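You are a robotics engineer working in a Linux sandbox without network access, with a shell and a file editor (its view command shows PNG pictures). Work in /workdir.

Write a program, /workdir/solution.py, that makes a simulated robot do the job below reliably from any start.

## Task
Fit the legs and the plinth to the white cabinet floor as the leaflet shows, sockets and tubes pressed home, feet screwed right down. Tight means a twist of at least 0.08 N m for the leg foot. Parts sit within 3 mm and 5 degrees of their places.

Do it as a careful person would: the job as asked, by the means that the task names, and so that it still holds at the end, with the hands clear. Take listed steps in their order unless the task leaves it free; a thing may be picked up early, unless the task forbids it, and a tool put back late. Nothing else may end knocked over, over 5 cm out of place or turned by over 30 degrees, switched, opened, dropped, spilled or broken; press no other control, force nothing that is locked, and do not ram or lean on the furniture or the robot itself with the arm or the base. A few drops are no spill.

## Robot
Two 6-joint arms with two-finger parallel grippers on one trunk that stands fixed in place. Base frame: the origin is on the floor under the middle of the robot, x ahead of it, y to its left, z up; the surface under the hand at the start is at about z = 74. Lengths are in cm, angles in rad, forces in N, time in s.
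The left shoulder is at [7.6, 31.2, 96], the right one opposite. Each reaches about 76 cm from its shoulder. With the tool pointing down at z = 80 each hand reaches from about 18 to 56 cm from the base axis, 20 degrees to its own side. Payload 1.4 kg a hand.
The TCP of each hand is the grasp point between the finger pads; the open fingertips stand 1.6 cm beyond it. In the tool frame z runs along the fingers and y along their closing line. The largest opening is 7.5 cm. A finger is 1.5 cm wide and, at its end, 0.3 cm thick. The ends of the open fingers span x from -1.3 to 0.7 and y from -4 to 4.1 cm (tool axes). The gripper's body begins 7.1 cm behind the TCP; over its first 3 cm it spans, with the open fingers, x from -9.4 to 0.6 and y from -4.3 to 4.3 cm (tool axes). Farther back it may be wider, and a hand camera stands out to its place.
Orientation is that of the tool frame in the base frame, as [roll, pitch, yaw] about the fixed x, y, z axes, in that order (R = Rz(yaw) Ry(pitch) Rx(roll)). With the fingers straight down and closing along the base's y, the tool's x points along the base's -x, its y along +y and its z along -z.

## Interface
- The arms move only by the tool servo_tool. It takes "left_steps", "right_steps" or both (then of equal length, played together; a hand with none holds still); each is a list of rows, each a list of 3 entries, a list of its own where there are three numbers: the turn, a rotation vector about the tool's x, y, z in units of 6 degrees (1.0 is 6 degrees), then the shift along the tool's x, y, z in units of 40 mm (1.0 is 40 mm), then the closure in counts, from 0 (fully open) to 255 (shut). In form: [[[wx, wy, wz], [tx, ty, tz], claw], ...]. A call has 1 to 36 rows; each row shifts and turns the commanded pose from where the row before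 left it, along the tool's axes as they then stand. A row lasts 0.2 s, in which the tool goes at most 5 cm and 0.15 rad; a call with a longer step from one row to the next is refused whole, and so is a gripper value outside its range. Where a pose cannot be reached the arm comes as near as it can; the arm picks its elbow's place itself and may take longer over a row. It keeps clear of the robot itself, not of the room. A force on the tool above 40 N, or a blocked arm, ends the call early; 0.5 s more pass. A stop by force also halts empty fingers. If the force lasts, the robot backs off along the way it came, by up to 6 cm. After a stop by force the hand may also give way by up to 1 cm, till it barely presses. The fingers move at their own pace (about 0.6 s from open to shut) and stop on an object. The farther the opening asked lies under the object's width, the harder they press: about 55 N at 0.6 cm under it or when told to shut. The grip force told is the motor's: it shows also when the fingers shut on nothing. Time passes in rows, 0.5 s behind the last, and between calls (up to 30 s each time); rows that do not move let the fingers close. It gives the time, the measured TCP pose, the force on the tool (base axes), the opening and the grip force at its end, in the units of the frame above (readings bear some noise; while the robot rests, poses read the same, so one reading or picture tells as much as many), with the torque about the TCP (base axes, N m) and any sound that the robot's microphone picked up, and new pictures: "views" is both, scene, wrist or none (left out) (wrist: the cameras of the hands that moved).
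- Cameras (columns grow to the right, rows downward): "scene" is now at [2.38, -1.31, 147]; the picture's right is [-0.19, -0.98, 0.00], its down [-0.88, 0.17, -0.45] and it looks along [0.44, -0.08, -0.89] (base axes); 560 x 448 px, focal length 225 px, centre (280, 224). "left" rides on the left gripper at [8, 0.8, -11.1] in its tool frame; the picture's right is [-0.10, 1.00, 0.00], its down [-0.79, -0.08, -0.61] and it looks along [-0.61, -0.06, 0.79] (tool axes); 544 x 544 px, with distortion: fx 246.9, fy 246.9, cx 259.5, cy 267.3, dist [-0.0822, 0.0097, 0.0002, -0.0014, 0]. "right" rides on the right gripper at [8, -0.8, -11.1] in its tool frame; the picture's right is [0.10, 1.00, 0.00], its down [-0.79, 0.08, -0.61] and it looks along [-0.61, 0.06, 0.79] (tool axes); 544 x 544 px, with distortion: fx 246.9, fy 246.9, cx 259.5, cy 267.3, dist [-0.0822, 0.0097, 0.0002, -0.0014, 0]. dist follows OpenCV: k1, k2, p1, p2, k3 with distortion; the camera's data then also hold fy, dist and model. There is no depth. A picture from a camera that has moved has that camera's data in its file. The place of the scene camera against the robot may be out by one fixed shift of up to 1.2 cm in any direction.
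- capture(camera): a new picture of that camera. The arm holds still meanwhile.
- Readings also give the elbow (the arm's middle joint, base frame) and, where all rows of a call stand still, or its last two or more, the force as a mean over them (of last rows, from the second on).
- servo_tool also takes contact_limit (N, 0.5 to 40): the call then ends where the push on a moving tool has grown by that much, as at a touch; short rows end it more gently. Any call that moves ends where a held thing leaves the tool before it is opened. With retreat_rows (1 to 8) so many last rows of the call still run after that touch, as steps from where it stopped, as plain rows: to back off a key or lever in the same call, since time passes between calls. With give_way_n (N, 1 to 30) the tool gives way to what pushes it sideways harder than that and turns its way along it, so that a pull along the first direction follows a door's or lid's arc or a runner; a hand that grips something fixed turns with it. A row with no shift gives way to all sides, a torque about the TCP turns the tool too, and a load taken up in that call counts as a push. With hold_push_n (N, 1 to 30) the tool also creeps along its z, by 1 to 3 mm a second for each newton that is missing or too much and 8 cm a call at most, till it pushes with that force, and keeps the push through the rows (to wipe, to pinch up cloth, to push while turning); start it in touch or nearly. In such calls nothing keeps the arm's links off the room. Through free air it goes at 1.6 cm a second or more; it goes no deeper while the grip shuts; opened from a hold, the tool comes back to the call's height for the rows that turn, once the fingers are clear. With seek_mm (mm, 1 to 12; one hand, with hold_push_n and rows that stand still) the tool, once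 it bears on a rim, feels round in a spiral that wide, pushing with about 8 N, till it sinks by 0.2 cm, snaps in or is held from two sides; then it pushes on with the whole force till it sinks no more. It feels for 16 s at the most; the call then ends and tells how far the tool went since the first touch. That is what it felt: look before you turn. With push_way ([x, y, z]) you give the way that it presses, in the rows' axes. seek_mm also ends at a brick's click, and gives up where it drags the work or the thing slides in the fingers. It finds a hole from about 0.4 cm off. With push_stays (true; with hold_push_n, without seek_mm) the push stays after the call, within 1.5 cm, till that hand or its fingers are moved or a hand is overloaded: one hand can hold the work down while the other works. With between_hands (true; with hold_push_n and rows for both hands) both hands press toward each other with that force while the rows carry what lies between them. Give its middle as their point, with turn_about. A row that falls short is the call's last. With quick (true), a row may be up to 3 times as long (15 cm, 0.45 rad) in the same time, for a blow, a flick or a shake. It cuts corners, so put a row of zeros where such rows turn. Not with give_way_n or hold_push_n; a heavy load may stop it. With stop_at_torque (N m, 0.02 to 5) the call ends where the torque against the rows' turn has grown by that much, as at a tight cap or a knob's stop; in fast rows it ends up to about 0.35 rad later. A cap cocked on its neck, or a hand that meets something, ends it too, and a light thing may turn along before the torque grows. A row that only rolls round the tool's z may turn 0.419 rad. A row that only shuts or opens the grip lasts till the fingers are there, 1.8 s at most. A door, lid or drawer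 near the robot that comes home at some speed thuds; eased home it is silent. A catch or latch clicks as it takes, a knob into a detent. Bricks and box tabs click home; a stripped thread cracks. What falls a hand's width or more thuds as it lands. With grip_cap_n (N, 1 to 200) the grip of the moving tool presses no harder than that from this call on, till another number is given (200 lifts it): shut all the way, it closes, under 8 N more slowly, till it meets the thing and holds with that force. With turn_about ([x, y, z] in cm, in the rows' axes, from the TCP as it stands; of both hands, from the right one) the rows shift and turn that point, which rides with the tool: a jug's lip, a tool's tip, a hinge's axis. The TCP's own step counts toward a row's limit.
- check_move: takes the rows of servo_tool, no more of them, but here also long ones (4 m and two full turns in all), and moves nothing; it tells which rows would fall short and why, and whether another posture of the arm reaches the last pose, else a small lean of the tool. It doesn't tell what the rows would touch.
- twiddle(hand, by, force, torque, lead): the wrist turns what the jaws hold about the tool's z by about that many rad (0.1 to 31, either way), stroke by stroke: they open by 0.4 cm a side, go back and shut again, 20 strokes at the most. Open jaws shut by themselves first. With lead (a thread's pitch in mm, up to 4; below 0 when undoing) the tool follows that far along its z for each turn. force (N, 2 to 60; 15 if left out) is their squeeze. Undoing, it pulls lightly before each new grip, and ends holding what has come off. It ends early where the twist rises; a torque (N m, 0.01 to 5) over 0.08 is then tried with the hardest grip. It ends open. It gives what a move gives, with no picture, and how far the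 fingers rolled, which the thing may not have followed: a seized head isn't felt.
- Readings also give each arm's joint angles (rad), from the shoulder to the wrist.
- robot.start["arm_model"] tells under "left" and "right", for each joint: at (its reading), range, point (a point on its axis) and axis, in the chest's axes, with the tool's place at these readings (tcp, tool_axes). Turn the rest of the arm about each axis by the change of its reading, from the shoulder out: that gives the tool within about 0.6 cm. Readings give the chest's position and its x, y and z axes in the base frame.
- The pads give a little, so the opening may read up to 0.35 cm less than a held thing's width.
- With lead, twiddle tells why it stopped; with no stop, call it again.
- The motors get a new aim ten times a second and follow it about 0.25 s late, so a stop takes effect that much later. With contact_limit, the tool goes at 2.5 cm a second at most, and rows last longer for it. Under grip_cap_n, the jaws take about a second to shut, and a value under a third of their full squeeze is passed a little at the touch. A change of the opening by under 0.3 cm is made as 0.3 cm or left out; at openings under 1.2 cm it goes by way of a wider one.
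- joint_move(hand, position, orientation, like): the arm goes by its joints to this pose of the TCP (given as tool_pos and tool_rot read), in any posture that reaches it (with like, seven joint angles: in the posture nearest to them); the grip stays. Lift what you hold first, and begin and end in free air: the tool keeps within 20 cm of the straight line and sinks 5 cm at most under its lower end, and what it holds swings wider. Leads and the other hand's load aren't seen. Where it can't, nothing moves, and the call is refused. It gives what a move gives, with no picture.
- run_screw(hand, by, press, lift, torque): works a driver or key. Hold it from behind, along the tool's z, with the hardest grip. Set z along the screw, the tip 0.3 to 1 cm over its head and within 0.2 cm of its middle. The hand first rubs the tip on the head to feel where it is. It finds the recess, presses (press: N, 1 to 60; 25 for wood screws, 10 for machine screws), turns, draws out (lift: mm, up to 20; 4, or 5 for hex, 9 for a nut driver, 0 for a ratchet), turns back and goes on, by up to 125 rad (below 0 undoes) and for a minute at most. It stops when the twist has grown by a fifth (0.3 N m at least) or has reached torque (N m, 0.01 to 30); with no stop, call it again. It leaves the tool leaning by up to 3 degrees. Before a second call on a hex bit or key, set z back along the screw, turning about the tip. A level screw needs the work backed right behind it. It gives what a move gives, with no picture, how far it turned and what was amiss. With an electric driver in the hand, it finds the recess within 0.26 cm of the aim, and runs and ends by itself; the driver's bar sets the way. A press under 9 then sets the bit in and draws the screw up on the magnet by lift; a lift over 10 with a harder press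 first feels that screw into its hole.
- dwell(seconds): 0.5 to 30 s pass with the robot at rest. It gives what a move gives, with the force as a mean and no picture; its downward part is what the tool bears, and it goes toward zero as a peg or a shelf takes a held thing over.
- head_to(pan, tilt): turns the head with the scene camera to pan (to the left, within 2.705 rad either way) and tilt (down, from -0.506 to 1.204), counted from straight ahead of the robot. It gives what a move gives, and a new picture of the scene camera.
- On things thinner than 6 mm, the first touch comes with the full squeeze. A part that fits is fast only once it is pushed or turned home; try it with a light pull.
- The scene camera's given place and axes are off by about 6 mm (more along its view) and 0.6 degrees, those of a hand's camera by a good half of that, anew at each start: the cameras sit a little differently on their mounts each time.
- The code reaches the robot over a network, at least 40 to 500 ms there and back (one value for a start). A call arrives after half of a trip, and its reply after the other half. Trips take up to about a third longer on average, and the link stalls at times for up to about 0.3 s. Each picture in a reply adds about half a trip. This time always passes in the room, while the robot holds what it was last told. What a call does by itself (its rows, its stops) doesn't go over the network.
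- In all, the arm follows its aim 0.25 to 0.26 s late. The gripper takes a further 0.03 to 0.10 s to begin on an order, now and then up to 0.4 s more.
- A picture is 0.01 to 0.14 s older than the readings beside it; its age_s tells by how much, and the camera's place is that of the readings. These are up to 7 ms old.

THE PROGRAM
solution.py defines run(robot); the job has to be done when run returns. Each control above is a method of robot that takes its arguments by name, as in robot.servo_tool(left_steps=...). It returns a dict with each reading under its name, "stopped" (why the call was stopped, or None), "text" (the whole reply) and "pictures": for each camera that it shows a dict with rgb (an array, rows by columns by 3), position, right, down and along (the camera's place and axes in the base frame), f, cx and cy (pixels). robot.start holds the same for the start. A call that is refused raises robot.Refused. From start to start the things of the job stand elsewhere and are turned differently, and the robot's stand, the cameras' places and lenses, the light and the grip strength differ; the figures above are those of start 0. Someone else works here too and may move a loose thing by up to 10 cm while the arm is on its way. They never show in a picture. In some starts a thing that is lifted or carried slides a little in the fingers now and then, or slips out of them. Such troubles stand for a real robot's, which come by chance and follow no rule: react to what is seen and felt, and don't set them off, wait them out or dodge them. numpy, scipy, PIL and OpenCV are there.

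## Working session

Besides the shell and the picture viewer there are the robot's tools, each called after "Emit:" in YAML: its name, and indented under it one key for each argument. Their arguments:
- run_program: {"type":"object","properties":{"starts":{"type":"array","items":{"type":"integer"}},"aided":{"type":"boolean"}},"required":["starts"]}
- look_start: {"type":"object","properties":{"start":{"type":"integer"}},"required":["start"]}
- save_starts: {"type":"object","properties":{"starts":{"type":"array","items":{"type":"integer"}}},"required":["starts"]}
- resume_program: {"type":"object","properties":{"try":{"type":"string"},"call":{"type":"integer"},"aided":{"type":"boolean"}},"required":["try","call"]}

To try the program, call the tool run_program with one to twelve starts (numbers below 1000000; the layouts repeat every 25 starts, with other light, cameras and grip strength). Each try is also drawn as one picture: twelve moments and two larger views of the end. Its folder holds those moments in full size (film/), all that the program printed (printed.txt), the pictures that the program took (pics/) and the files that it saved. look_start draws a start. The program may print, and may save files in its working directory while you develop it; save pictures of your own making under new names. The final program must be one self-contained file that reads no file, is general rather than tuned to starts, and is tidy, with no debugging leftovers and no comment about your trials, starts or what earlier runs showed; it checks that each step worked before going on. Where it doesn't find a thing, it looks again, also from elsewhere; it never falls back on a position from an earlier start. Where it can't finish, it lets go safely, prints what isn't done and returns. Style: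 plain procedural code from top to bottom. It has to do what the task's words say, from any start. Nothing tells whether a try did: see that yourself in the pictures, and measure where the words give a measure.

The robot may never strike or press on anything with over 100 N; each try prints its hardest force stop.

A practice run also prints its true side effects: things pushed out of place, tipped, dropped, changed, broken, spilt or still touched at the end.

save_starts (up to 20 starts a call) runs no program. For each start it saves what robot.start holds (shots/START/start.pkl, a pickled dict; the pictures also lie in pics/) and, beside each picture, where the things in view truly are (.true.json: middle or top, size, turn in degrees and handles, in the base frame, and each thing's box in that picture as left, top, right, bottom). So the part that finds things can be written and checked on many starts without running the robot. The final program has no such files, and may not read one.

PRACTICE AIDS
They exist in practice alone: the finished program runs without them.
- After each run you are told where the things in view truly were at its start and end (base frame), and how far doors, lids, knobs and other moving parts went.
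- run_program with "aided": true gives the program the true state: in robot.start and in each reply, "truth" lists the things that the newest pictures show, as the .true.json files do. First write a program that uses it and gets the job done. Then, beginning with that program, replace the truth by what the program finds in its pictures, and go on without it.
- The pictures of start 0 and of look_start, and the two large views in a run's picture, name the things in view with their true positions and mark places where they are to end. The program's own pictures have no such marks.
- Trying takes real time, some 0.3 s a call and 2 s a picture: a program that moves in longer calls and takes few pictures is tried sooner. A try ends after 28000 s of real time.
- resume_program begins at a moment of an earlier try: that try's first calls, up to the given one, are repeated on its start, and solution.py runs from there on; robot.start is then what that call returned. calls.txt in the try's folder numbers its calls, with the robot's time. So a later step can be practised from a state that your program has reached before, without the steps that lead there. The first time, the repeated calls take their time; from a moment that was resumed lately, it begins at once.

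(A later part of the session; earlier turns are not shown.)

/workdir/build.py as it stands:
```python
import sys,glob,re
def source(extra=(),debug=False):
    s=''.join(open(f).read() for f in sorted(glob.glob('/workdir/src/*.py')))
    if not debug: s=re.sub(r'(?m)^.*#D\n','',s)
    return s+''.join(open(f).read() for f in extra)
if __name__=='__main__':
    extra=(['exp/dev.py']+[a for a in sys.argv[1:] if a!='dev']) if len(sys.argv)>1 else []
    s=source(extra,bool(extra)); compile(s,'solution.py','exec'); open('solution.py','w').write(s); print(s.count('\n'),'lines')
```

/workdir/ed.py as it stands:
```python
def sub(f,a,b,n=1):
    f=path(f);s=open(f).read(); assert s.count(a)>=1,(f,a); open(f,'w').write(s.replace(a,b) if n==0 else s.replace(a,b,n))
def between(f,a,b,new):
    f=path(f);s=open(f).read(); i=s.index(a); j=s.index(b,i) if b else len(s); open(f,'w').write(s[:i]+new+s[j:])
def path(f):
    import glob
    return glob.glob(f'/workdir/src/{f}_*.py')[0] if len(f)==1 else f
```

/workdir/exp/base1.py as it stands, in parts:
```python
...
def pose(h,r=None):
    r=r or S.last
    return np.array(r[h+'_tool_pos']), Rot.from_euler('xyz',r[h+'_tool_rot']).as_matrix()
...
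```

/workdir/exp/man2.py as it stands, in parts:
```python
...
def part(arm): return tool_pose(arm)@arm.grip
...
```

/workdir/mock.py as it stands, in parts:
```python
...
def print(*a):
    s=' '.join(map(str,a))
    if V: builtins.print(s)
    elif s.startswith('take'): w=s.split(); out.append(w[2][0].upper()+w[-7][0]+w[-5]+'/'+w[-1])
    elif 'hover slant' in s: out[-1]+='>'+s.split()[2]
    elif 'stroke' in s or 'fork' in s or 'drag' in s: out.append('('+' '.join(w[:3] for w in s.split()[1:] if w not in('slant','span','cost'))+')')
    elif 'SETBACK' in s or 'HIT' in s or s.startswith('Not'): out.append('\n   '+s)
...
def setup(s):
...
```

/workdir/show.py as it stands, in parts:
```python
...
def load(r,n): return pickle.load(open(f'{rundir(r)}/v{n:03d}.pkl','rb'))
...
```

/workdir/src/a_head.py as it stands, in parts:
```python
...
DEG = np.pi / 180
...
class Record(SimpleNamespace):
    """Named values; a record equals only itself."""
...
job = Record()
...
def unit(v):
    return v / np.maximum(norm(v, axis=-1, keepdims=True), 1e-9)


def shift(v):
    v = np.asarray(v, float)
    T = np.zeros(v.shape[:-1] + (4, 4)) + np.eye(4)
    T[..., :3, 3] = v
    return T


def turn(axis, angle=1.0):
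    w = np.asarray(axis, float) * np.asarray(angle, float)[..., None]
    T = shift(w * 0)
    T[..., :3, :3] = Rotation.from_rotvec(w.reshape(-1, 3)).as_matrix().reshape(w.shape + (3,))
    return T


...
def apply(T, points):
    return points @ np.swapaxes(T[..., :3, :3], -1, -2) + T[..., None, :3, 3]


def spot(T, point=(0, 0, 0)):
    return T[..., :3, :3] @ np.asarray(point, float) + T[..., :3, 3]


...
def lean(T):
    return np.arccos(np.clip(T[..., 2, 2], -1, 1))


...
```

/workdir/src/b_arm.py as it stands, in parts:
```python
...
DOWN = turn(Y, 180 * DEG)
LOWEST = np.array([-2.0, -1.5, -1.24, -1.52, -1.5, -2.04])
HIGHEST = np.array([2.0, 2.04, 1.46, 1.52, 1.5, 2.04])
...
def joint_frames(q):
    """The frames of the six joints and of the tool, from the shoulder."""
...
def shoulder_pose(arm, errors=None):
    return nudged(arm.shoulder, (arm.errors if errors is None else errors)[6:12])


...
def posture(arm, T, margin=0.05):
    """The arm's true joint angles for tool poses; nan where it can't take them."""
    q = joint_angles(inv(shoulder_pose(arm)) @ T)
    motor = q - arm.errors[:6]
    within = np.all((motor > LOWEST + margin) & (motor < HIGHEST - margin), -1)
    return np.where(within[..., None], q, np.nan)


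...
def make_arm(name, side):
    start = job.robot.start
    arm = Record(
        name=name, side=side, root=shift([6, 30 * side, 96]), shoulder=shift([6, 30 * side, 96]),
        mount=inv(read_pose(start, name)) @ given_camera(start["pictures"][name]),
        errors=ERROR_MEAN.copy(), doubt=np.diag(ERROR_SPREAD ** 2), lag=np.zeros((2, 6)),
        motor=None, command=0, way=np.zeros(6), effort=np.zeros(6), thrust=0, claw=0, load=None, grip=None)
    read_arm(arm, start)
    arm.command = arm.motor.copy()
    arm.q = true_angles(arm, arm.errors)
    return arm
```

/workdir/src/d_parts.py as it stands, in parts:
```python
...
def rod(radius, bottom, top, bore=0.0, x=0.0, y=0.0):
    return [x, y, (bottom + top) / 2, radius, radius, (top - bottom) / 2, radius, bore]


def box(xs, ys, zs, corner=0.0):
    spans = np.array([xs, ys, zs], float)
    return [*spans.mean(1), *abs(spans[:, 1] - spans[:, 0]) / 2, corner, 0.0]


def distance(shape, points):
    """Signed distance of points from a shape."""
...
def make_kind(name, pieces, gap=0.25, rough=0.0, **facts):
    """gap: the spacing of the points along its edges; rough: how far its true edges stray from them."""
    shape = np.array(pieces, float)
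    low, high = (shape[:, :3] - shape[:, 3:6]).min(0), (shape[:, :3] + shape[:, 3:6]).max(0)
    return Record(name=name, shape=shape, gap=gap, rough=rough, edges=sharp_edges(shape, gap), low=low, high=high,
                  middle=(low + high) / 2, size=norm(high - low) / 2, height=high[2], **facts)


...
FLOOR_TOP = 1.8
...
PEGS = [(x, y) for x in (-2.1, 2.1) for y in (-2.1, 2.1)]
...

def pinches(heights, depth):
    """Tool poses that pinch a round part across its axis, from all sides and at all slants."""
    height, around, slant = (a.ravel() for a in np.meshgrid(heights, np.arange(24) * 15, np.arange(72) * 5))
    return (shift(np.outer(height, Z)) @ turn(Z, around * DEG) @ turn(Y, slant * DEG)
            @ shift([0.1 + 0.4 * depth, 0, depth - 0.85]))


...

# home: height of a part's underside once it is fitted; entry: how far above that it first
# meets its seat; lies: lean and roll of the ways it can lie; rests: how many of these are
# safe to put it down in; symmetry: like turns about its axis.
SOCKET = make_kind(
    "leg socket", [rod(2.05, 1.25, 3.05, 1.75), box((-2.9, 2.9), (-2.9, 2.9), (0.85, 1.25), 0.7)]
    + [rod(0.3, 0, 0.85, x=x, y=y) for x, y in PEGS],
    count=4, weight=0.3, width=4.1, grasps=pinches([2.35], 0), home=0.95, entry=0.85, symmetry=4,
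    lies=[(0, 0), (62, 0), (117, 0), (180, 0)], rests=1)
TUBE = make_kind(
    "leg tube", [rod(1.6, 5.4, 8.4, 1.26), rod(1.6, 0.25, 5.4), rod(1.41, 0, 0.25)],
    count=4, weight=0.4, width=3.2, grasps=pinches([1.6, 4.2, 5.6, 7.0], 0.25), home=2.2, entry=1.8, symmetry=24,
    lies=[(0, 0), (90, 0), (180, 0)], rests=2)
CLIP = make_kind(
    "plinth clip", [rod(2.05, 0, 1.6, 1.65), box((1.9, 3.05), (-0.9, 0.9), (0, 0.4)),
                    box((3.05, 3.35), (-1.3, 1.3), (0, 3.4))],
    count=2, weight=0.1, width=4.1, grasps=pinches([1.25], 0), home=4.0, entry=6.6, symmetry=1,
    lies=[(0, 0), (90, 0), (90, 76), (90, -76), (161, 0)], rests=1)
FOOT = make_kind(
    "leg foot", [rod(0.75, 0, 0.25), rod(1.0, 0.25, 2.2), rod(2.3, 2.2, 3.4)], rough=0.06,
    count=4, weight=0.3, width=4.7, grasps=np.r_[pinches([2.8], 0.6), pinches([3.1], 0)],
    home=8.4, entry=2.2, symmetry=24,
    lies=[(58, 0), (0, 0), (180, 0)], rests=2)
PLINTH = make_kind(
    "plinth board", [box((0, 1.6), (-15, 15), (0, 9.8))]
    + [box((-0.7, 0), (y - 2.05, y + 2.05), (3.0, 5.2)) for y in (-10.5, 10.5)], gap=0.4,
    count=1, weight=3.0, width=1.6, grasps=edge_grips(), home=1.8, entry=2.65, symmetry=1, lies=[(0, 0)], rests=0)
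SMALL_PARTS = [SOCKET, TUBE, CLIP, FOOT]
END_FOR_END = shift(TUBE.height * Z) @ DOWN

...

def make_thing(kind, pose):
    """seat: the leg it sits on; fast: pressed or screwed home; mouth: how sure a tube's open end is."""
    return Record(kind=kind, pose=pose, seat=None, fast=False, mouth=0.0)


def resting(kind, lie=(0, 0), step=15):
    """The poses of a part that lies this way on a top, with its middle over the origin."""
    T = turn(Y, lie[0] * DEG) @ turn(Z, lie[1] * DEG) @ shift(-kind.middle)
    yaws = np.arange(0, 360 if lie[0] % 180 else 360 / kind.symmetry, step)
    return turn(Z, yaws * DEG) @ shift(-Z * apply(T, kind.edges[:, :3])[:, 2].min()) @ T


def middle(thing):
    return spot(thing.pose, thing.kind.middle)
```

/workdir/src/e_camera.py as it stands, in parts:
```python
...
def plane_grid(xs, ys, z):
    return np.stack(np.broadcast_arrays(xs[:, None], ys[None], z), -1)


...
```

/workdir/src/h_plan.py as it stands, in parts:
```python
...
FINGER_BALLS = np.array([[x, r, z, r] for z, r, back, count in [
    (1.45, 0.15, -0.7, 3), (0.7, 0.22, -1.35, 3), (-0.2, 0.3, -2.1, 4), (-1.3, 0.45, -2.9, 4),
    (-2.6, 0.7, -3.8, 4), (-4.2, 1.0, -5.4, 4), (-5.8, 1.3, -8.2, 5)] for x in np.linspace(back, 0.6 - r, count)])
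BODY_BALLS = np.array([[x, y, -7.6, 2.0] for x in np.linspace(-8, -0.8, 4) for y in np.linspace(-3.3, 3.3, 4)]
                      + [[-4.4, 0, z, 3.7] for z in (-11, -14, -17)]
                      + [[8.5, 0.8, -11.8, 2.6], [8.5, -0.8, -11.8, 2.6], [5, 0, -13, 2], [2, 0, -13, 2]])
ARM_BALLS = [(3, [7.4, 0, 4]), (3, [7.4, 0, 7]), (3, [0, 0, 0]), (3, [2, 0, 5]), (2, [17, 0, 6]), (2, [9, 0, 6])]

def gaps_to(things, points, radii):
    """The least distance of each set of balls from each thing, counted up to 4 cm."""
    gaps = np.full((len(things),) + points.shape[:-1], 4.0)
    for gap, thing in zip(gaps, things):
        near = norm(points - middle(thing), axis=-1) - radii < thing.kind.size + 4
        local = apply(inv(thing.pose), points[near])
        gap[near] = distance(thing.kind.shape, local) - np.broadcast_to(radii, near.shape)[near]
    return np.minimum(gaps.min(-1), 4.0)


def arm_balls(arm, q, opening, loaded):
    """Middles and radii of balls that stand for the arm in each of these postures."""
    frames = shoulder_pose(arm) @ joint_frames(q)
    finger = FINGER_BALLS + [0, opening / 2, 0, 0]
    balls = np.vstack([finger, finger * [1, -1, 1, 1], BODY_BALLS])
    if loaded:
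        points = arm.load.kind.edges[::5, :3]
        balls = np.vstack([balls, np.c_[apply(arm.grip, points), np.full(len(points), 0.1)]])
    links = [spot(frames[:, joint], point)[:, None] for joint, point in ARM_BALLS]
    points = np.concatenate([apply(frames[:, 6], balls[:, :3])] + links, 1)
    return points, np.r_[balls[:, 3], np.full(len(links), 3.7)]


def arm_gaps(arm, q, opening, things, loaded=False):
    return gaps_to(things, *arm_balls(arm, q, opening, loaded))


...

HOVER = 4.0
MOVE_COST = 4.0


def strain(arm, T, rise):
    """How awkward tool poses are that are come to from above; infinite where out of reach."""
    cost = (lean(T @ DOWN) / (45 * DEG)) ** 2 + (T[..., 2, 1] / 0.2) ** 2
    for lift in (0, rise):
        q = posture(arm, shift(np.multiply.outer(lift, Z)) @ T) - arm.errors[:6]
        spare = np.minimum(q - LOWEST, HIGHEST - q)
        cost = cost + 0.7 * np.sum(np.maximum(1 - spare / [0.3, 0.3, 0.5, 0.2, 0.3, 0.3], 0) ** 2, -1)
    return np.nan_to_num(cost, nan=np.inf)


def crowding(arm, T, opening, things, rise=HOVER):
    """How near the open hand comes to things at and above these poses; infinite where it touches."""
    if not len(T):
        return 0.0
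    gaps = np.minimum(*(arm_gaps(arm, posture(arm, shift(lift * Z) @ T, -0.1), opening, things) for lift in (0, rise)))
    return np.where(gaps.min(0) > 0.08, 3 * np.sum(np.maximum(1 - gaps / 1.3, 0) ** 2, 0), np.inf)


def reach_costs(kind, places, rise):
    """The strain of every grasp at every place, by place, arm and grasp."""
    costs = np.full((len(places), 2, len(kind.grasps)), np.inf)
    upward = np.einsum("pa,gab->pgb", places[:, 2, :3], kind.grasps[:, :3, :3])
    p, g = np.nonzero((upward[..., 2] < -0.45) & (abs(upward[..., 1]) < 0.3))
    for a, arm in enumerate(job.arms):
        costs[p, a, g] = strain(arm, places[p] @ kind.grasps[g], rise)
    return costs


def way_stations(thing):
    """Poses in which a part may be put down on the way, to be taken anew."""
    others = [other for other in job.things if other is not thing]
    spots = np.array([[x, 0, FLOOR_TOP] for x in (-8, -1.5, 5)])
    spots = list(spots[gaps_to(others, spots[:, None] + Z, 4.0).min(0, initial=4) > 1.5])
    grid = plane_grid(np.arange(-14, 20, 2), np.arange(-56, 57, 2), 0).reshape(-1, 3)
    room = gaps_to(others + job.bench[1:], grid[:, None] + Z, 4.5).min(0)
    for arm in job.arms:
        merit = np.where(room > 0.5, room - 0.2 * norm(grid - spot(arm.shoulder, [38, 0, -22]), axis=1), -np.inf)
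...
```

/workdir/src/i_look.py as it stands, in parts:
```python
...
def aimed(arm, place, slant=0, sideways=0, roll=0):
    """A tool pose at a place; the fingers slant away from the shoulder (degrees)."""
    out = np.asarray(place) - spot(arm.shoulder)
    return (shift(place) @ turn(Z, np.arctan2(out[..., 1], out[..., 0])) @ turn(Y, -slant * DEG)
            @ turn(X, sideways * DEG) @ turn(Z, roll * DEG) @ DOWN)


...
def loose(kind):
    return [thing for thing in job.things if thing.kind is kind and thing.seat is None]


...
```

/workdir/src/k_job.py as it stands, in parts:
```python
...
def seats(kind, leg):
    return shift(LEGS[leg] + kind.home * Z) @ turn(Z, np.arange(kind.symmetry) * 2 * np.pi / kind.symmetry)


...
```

```bash
cd /workdir; cat > t.py <<'E'
from ed import *
# ---- grasps with their widths
between('d','def pinches','# home: height','''def pinches(heights, depth, sides=24):
    """Tool poses that pinch a part across its axis, from so many sides and at all slants."""
    height, around, slant = (a.ravel() for a in np.meshgrid(heights, np.arange(sides) / sides, np.arange(72) * 5))
    return (shift(np.outer(height, Z)) @ turn(Z, around * 2 * np.pi) @ turn(Y, slant * DEG)
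            @ shift([0.1 + 0.4 * depth, 0, depth - 0.85]))


def edge_grips():
    """Tool poses that take the plinth by its upper edge."""
    along, slant, height = (a.ravel() for a in np.meshgrid(np.arange(-6, 7), np.arange(-50, 51, 5), [7.5, 8.5]))
    poses = shift(np.outer(along, Y) + np.outer(height, Z) + 0.8 * X) @ turn(X, slant * DEG)
    return [(poses @ turn(Z, side * 90 * DEG) @ DOWN, 1.6, (along / 2) ** 2 + height - 7.5, True) for side in (-1, 1)]


def grasp_table(*sets):
    """Each set gives tool poses, the width they hold, their drawback and whether they can fit the part."""
    poses = np.concatenate([entry[0] for entry in sets])
    widths, drawbacks, fitting = (np.concatenate([np.broadcast_to(entry[k], len(entry[0])) for entry in sets])
                                  for k in (1, 2, 3))
    return Record(poses=poses, widths=widths, drawbacks=drawbacks, fitting=fitting)


''')
between('d','SOCKET = make_kind','SMALL_PARTS =','''SOCKET = make_kind(
    "leg socket", [rod(2.05, 1.25, 3.05, 1.75), box((-2.9, 2.9), (-2.9, 2.9), (0.85, 1.25), 0.7)]
    + [rod(0.3, 0, 0.85, x=x, y=y) for x, y in PEGS],
    count=4, weight=0.3, home=0.95, entry=0.85, symmetry=4, lies=[(0, 0), (62, 0), (117, 0), (180, 0)], rests=1,
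    grasps=grasp_table((pinches([2.35], 0), 4.1, 0, True)))
TUBE = make_kind(
    "leg tube", [rod(1.6, 5.4, 8.4, 1.26), rod(1.6, 0.25, 5.4), rod(1.41, 0, 0.25)],
    count=4, weight=0.4, home=2.2, entry=1.8, symmetry=24, lies=[(0, 0), (90, 0), (180, 0)], rests=2,
    grasps=grasp_table((pinches([4.2, 5.6, 7.0], 0.25), 3.2, 0, True), (pinches([1.6], 0.25), 3.2, 0, False)))
CLIP = make_kind(
    "plinth clip", [rod(2.05, 0, 1.6, 1.65), box((1.9, 3.05), (-0.9, 0.9), (0, 0.4)),
                    box((3.05, 3.35), (-1.3, 1.3), (0, 3.4))],
    count=2, weight=0.1, home=4.0, entry=6.6, symmetry=1,
    lies=[(0, 0), (90, 0), (90, 76), (90, -76), (161, 0)], rests=1,
    grasps=grasp_table((pinches([1.25], 0), 4.1, 0, True),
                       (shift(3.2 * X) @ turn(Z, 90 * DEG) @ pinches([2.7], 0, sides=2), 0.3, 3, False)))
FOOT = make_kind(
    "leg foot", [rod(0.75, 0, 0.25), rod(1.0, 0.25, 2.2), rod(2.3, 2.2, 3.4)], rough=0.06,
    count=4, weight=0.3, home=8.4, entry=2.2, symmetry=24, lies=[(58, 0), (0, 0), (180, 0)], rests=2,
    grasps=grasp_table((pinches([2.8], 0.6), 4.7, 0, True), (pinches([3.1], 0), 4.7, 3, True)))
PLINTH = make_kind(
    "plinth board", [box((0, 1.6), (-15, 15), (0, 9.8))]
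    + [box((-0.7, 0), (y - 2.05, y + 2.05), (3.0, 5.2)) for y in (-10.5, 10.5)], gap=0.4,
    count=1, weight=3.0, home=1.8, entry=2.65, symmetry=1, lies=[(0, 0)], rests=0, grasps=grasp_table(*edge_grips()))
''')
sub('d','''def make_thing(kind, pose):
    """seat: the leg it sits on; fast: pressed or screwed home; mouth: how sure a tube's open end is."""
    return Record(kind=kind, pose=pose, seat=None, fast=False, mouth=0.0)''','''def make_thing(kind, pose):
    """seat: the leg it sits on; fast: pressed or screwed home; mouth: how sure a tube's open end is."""
    return Record(kind=kind, pose=pose, seat=None, fast=False, mouth=0.0, presses=0)''')
between('h','def gaps_to','def arm_balls','''def gaps_to(things, points, radii):
    """The least distance of each set of balls from each thing, counted up to 4 cm."""
    gaps = np.full((len(things), len(points)), 4.0)
    radii = np.broadcast_to(radii, points.shape[:-1])
    columns = np.moveaxis(points, -1, 0)
    low, high = (np.ascontiguousarray(columns + side * (radii + 4), np.float32) for side in (-1, 1))
    for gap, thing in zip(gaps, things):
        half = abs(thing.pose[:3, :3]) @ (thing.kind.high - thing.kind.middle)
        least, most = np.float32([middle(thing) - half, middle(thing) + half])[..., None, None]
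        near = np.nonzero(np.all((low < most) & (high > least), 0))
        if len(near[0]):
            np.minimum.at(gap, near[0], distance(thing.kind.shape, apply(inv(thing.pose), points[near])) - radii[near])
    return gaps


def all_but(thing):
    return [other for other in job.things if other is not thing] + job.bench


''')
between('h','HOVER = 4.0',None,'''HOVER = 4.0
MOVE_COST = 4.0
TOUCH_COST = 60.0


def strain(arm, T, rise):
    """How awkward tool poses are that are come to from above; infinite where out of reach.

    Postures in which the present step has already gone wrong count as awkward, too.
    """
    cost = (lean(T @ DOWN) / (45 * DEG)) ** 2 + (T[..., 2, 1] / 0.2) ** 2
    for lift in (0, rise):
        q = posture(arm, shift(np.multiply.outer(lift, Z)) @ T) - arm.errors[:6]
        spare = np.minimum(q - LOWEST, HIGHEST - q)
        cost = cost + 0.7 * np.sum(np.maximum(1 - spare / [0.3, 0.3, 0.5, 0.3, 0.3, 0.3], 0) ** 2, -1)
        cost = cost + sum(1.5 * np.exp(-np.sum((q - failed) ** 2, -1) / 0.2) for failed in arm.shunned)
    return np.nan_to_num(cost, nan=np.inf)


def crowding(arm, T, opening, things):
    """How near the open hand comes to things at and above these poses; infinite where it runs into one."""
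    gaps = np.minimum(*(arm_gaps(arm, posture(arm, shift(lift * Z) @ T, -0.1), opening, things) for lift in (0, HOVER)))
    least = gaps.min(0)
    cost = 3 * np.sum(np.maximum(1 - gaps / 1.3, 0) ** 2, 0) + TOUCH_COST * (least < 0.08) * (1.1 - least)
    return np.where(least > -0.4, cost, np.inf)


def with_crowding(costs, arm, T, opening, things):
    """The costs of tool poses, with their crowding added."""
    costs, open_to = costs.copy(), np.isfinite(costs)
    if open_to.any():
        costs[open_to] += crowding(arm, T[open_to], np.broadcast_to(opening, costs.shape)[open_to], things)
    return costs


def reach_costs(kind, places, rise):
    """The strain of every grasp at every place, by place, arm and grasp."""
    costs = np.full((len(places), 2, len(kind.grasps.poses)), np.inf, np.float32)
    upward = np.einsum("pa,gab->pgb", places[:, 2, :3], kind.grasps.poses[:, :3, :3], optimize=True)
    p, g = np.nonzero((upward[..., 2] < -0.45) & (abs(upward[..., 1]) < 0.3))
    for a, arm in enumerate(job.arms):
        costs[p, a, g] = strain(arm, places[p] @ kind.grasps.poses[g], rise)
    return costs


def way_stations(thing):
    """Poses in which a part may be put down on the way, to be taken anew."""
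    others = [other for other in job.things if other is not thing]
    spots = np.array([[x, 0, FLOOR_TOP] for x in (-8, -1.5, 5)])
    spots = list(spots[gaps_to(others, spots[:, None] + Z, 4.0).min(0, initial=4) > 1.5])
    grid = plane_grid(np.arange(-14, 20, 2), np.arange(-56, 57, 2), 0).reshape(-1, 3)
    room = gaps_to(others + job.bench[1:], grid[:, None] + Z, 4.5).min(0)
    for arm in job.arms:
        merit = np.where(room > 0.5, room - 0.2 * norm(grid - spot(arm.shoulder, [38, 0, -22]), axis=1), -np.inf)
        for _ in range(2):
            if merit.max() > -np.inf:
                spots.append(grid[merit.argmax()])
                merit[norm(grid - spots[-1], axis=1) < 8] = -np.inf
    rests = [pose for lie in thing.kind.lies[:thing.kind.rests] for pose in resting(thing.kind, lie, 30)]
    return np.array([shift(place) @ rest for place in spots for rest in rests]).reshape(-1, 4, 4)


def plan_carry(thing, goals):
    """The first move of the easiest way to bring a part to one of its goals.

    A part that lies on its side may be taken askew: the closing fingers swing it round.
    The crowding at a place is first guessed, and worked out only once the way leads there.
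    """
    kind, grasps, guess = thing.kind, thing.kind.grasps, 4.0
    twists = np.array([0, -20, 20, -40, 40] if abs(thing.pose[2, 2]) < 0.7 else [0]) * DEG
    starts = shift(middle(thing)) @ turn(Z, twists) @ shift(-middle(thing)) @ thing.pose
    stations = way_stations(thing)
    places = np.concatenate([starts, goals, stations])
    role = np.repeat(["start", "goal", "station"], [len(starts), len(goals), len(stations)])
    costs = guess + np.concatenate([
        reach_costs(kind, starts, HOVER), np.where(grasps.fitting, 2 * reach_costs(kind, goals, kind.entry + 2), np.inf),
        reach_costs(kind, stations, HOVER)])
    costs[:len(starts)] += (abs(twists) / (8 * DEG))[:, None, None]
    room = np.ones(len(places))
    room[1:len(starts)] = 4.3
    checked = np.zeros(len(places), bool)
    while True:
        to_go = np.where(role == "goal", 0, np.inf)
        for _ in range(4):
            onward = costs + np.float32(np.where(role == "start", np.inf, to_go))[:, None, None]
            total = costs + np.float32(onward.min(0) + MOVE_COST + grasps.drawbacks)
            to_go = np.where(role == "goal", 0, total.min((1, 2)))
        way, moves = [to_go[:len(starts)].argmin()], []
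        if np.isinf(to_go[way[0]]):
            return Record(thing=thing, cost=np.inf)
        while role[way[-1]] != "goal":
            moves.append(np.unravel_index(total[way[-1]].argmin(), total.shape[1:]))
            way.append(onward[(slice(None),) + moves[-1]].argmin())
        if checked[way].all():
            break
        for p in (p for p in way if not checked[p]):
            checked[p] = True
            things = all_but(thing) + [make_thing(kind, thing.pose if role[p] == "start" else places[p])]
            costs[p] = [with_crowding(row - guess, arm, places[p] @ grasps.poses,
                                      np.minimum(grasps.widths + room[p], 7.5), things)
                        for arm, row in zip(job.arms, costs[p])]
    arm, grasp, width = job.arms[moves[0][0]], grasps.poses[moves[0][1]], grasps.widths[moves[0][1]]
    pick = places[way[0]] @ grasp
    openings = np.minimum(width + room[way[0]] + np.linspace(0, 1.2, 5), 7.5)
    opening = openings[crowding(arm, np.array([pick] * 5), openings, all_but(thing) + [thing]).argmin()]
    return Record(thing=thing, cost=to_go[way[0]], moves=len(moves), arm=arm, pick=pick, grip=inv(grasp),
                  width=width, opening=opening, place=places[way[1]])


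def plan_drag(thing):
    """The easiest stroke of the shut fingertips that draws a far part nearer."""
    arm = min(job.arms, key=lambda arm: norm(middle(thing) - spot(arm.shoulder)))
    inward = (spot(arm.shoulder) - middle(thing)) * [1, 1, 0]
    edges = apply(thing.pose, thing.kind.edges[::3, :3])
    behind, aside, height = (a.ravel() for a in np.meshgrid(np.arange(-4, 6, 0.5), np.arange(-3, 3.1, 1.5), [0.6, 1.2, 1.8]))
    slant, roll = (a.ravel() for a in np.meshgrid(np.arange(20, 71, 5), [0, -45, 45, -75, 75, -100, 100]))
    best = Record(thing=thing, cost=np.inf)
    for length, swerve in product([9, 6, 3] if norm(inward) > 56 else [], [0, -25, 25, -50, 50]):
        way = spot(turn(Z, swerve * DEG), unit(inward))
        drawback = 4 * (9 - length * np.cos(swerve * DEG))
        swept = edges + np.outer(np.arange(1, length + 1), way)[:, None] + 0.5 * Z
        if drawback > best.cost or gaps_to(all_but(thing), swept, 0).min() < 0.2:
            continue
        tips = middle(thing) * [1, 1, 0] + np.c_[-behind, aside, height + edges[:, 2].min()] @ [way, np.cross(Z, way), Z]
        ahead = distance(thing.kind.shape, apply(inv(thing.pose), tips[:, None] + np.outer(np.arange(0, 2.6, 0.1), way)))
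        biting = (ahead[:, 0] > 0.6) & (ahead.min(1) < -0.1)
        poses = (aimed(arm, tips[biting, None], slant, 0, roll) @ shift(-1.6 * Z)).reshape(-1, 4, 4)
        costs = np.repeat((aside ** 2 + 2 * height ** 2)[biting], len(slant)) + drawback + strain(arm, poses, HOVER) / 3
        costs = with_crowding(costs, arm, poses, 0, all_but(thing) + [thing])
        for share in (0.5, 1):
            costs = with_crowding(costs, arm, shift(share * length * way) @ poses, 0, all_but(thing))
        if costs.min(initial=np.inf) < best.cost:
            best = Record(thing=thing, cost=costs.min(), arm=arm, start=poses[costs.argmin()], stroke=length * way)
    return best


''')
between('h','def arm_balls','def arm_gaps','''def arm_balls(arm, q, opening, loaded):
    """Middles and radii of balls that stand for the arm in each of these postures."""
    frames = shoulder_pose(arm) @ joint_frames(q)
    balls = np.vstack([FINGER_BALLS, FINGER_BALLS * [1, -1, 1, 1], BODY_BALLS])
    if loaded:
        points = arm.load.kind.edges[::5, :3]
        balls = np.vstack([balls, np.c_[apply(arm.grip, points), np.full(len(points), 0.1)]])
    sliding = np.outer(np.sign(balls[:, 1]) * (np.arange(len(balls)) < 2 * len(FINGER_BALLS)), Y)
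    hand = apply(frames[:, 6], balls[:, :3] + np.multiply.outer(opening / 2, sliding))
    links = [spot(frames[:, joint], point)[:, None] for joint, point in ARM_BALLS]
    return np.concatenate([hand] + links, 1), np.r_[balls[:, 3], np.full(len(links), 3.7)]


''')
sub('b','claw=0, load=None, grip=None)','claw=0,\n        load=None, grip=None, width=0, shunned=[])')
E
python3 t.py
cat > diag.py <<'E'
import sys
from mock import *
def why(t):
    k=t.kind;th=all_but(t)+[t];L=[]
    c=reach_costs(k,t.pose[None],HOVER)[0]
    for arm,row in zip(job.arms,c):
        ok=np.isfinite(row)
        if not ok.any(): continue
        T=t.pose@k.grasps.poses[ok]
        g=np.minimum(*(arm_gaps(arm,posture(arm,shift(l*Z)@T,-.1),k.grasps.widths[ok]+1,th) for l in (0,HOVER)))
        b=g.min(0).argmax()
        L.append('%s n%d free%d best s%.0f %s'%(arm.name,ok.sum(),(g.min(0)>.08).sum(),lean(T[b]@DOWN)/DEG,[(th[i].kind.name.split()[-1],round(float(g[i,b]),1)) for i in np.flatnonzero(g[:,b]<.3)]))
    t0=time.time();d=plan_drag(t)
    L.append('drag %.0f %.0fs'%(d.cost,time.time()-t0)+(' s%.0f tilt%.0f %s tip %s'%(lean(d.start@DOWN)/DEG,np.arcsin(d.start[2,1])/DEG,d.stroke.round(),(spot(d.start,1.6*Z)-middle(t)*[1,1,0]).round(1)) if d.cost<np.inf else ''))
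    return L
for s in [int(a) for a in sys.argv[1:]] or range(25):
    F=setup(s);t0=time.time();o=[]
    for k in SMALL_PARTS:
        for leg in range(k.count):
            if not loose(k): continue
            p=min((plan_carry(t,seats(k,leg)) for t in loose(k)),key=lambda p:p.cost);t=p.thing;o.append('%.0f'%p.cost)
            if p.cost>TOUCH_COST:
                builtins.print(s,k.name,leg,'%.0f'%p.cost,(middle(t)+F).round()[:2],round(lean(t.pose)/DEG),'r %.1f'%min(norm((middle(t)-spot(a.shoulder))[:2]) for a in job.arms),why(t),flush=True)
            t.pose,t.seat=seats(k,leg)[0],leg
    builtins.print(s,*o,'%.0fs'%(time.time()-t0),flush=True)
E
(python3 diag.py 7 13 2 > v/d1.txt 2>&1 & python3 diag.py 16 19 17 > v/d2.txt 2>&1; wait); cat v/d1.txt v/d2.txt
```

```text
7 leg tube 2 98 [74. 10.] 90 r 71.2 ['drag 27 1s s50 tilt49 [-7.  6.  0.] tip [ 0.3 -4.2  1.8]']
7 leg tube 3 inf [81. 20.] 90 r 75.2 ['drag 45 0s s70 tilt-65 [-7. -6.  0.] tip [1.3 5.3 1.8]']
7 plinth clip 1 inf [ 74. -50.] 0 r 70.9 ["right n3 free0 best s60 [('foot', -2.3), ('table', -2.5)]", 'drag 109 1s s55 tilt-35 [-1.  3.  0.] tip [-0.4  0.9  1.2]']
7 10 12 13 9 20 21 98 inf 22 inf 7 8 7 6 11s
13 leg foot 3 101 [ 21. -35.] 58 r 16.2 ["right n96 free0 best s35 [('floor', -0.2), ('stops', 0.2), ('trunk', -0.3), ('block', 0.2)]", 'drag inf 0s']
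13 8 8 8 8 8 11 11 21 9 8 6 8 14 101 11s
2 plinth clip 1 186 [ 69. -12.] 0 r 65.2 ["right n30 free0 best s45 [('socket', 0.2), ('table', 0.3), ('floor', -0.3), ('clip', -0.2)]", 'drag 33 1s s45 tilt-30 [-3.  0.  0.] tip [ 4.  -0.6  1.2]']
2 11 10 10 8 19 11 11 20 10 186 6 8 6 7 12s
16 leg tube 3 inf [72. 21.] 90 r 66.9 ['drag 9 1s s50 tilt0 [-9.  1.  0.] tip [ 3.5 -0.5  1.8]']
16 plinth clip 1 inf [ 77. -39.] 0 r 71.8 ["right n1 free0 best s60 [('table', -2.5)]", 'drag 15 0s s50 tilt-48 [-9. -3.  0.] tip [-1.  -0.3  1.2]']
16 10 12 12 8 19 14 21 inf 16 inf 7 8 8 12 11s
19 leg tube 3 inf [80. 28.] 90 r 74.5 ['drag 37 0s s65 tilt61 [-6.  7.  0.] tip [ 0.5 -5.4  1.8]']
19 plinth clip 1 inf [ 80. -38.] 0 r 73.9 ['drag 90 0s s55 tilt54 [-9. -3.  0.] tip [0.5 0.2 1.2]']
19 9 12 14 8 16 13 22 inf 17 inf 7 8 6 8 11s
17 9 10 11 8 16 12 13 20 10 23 6 7 6 10 10s
```

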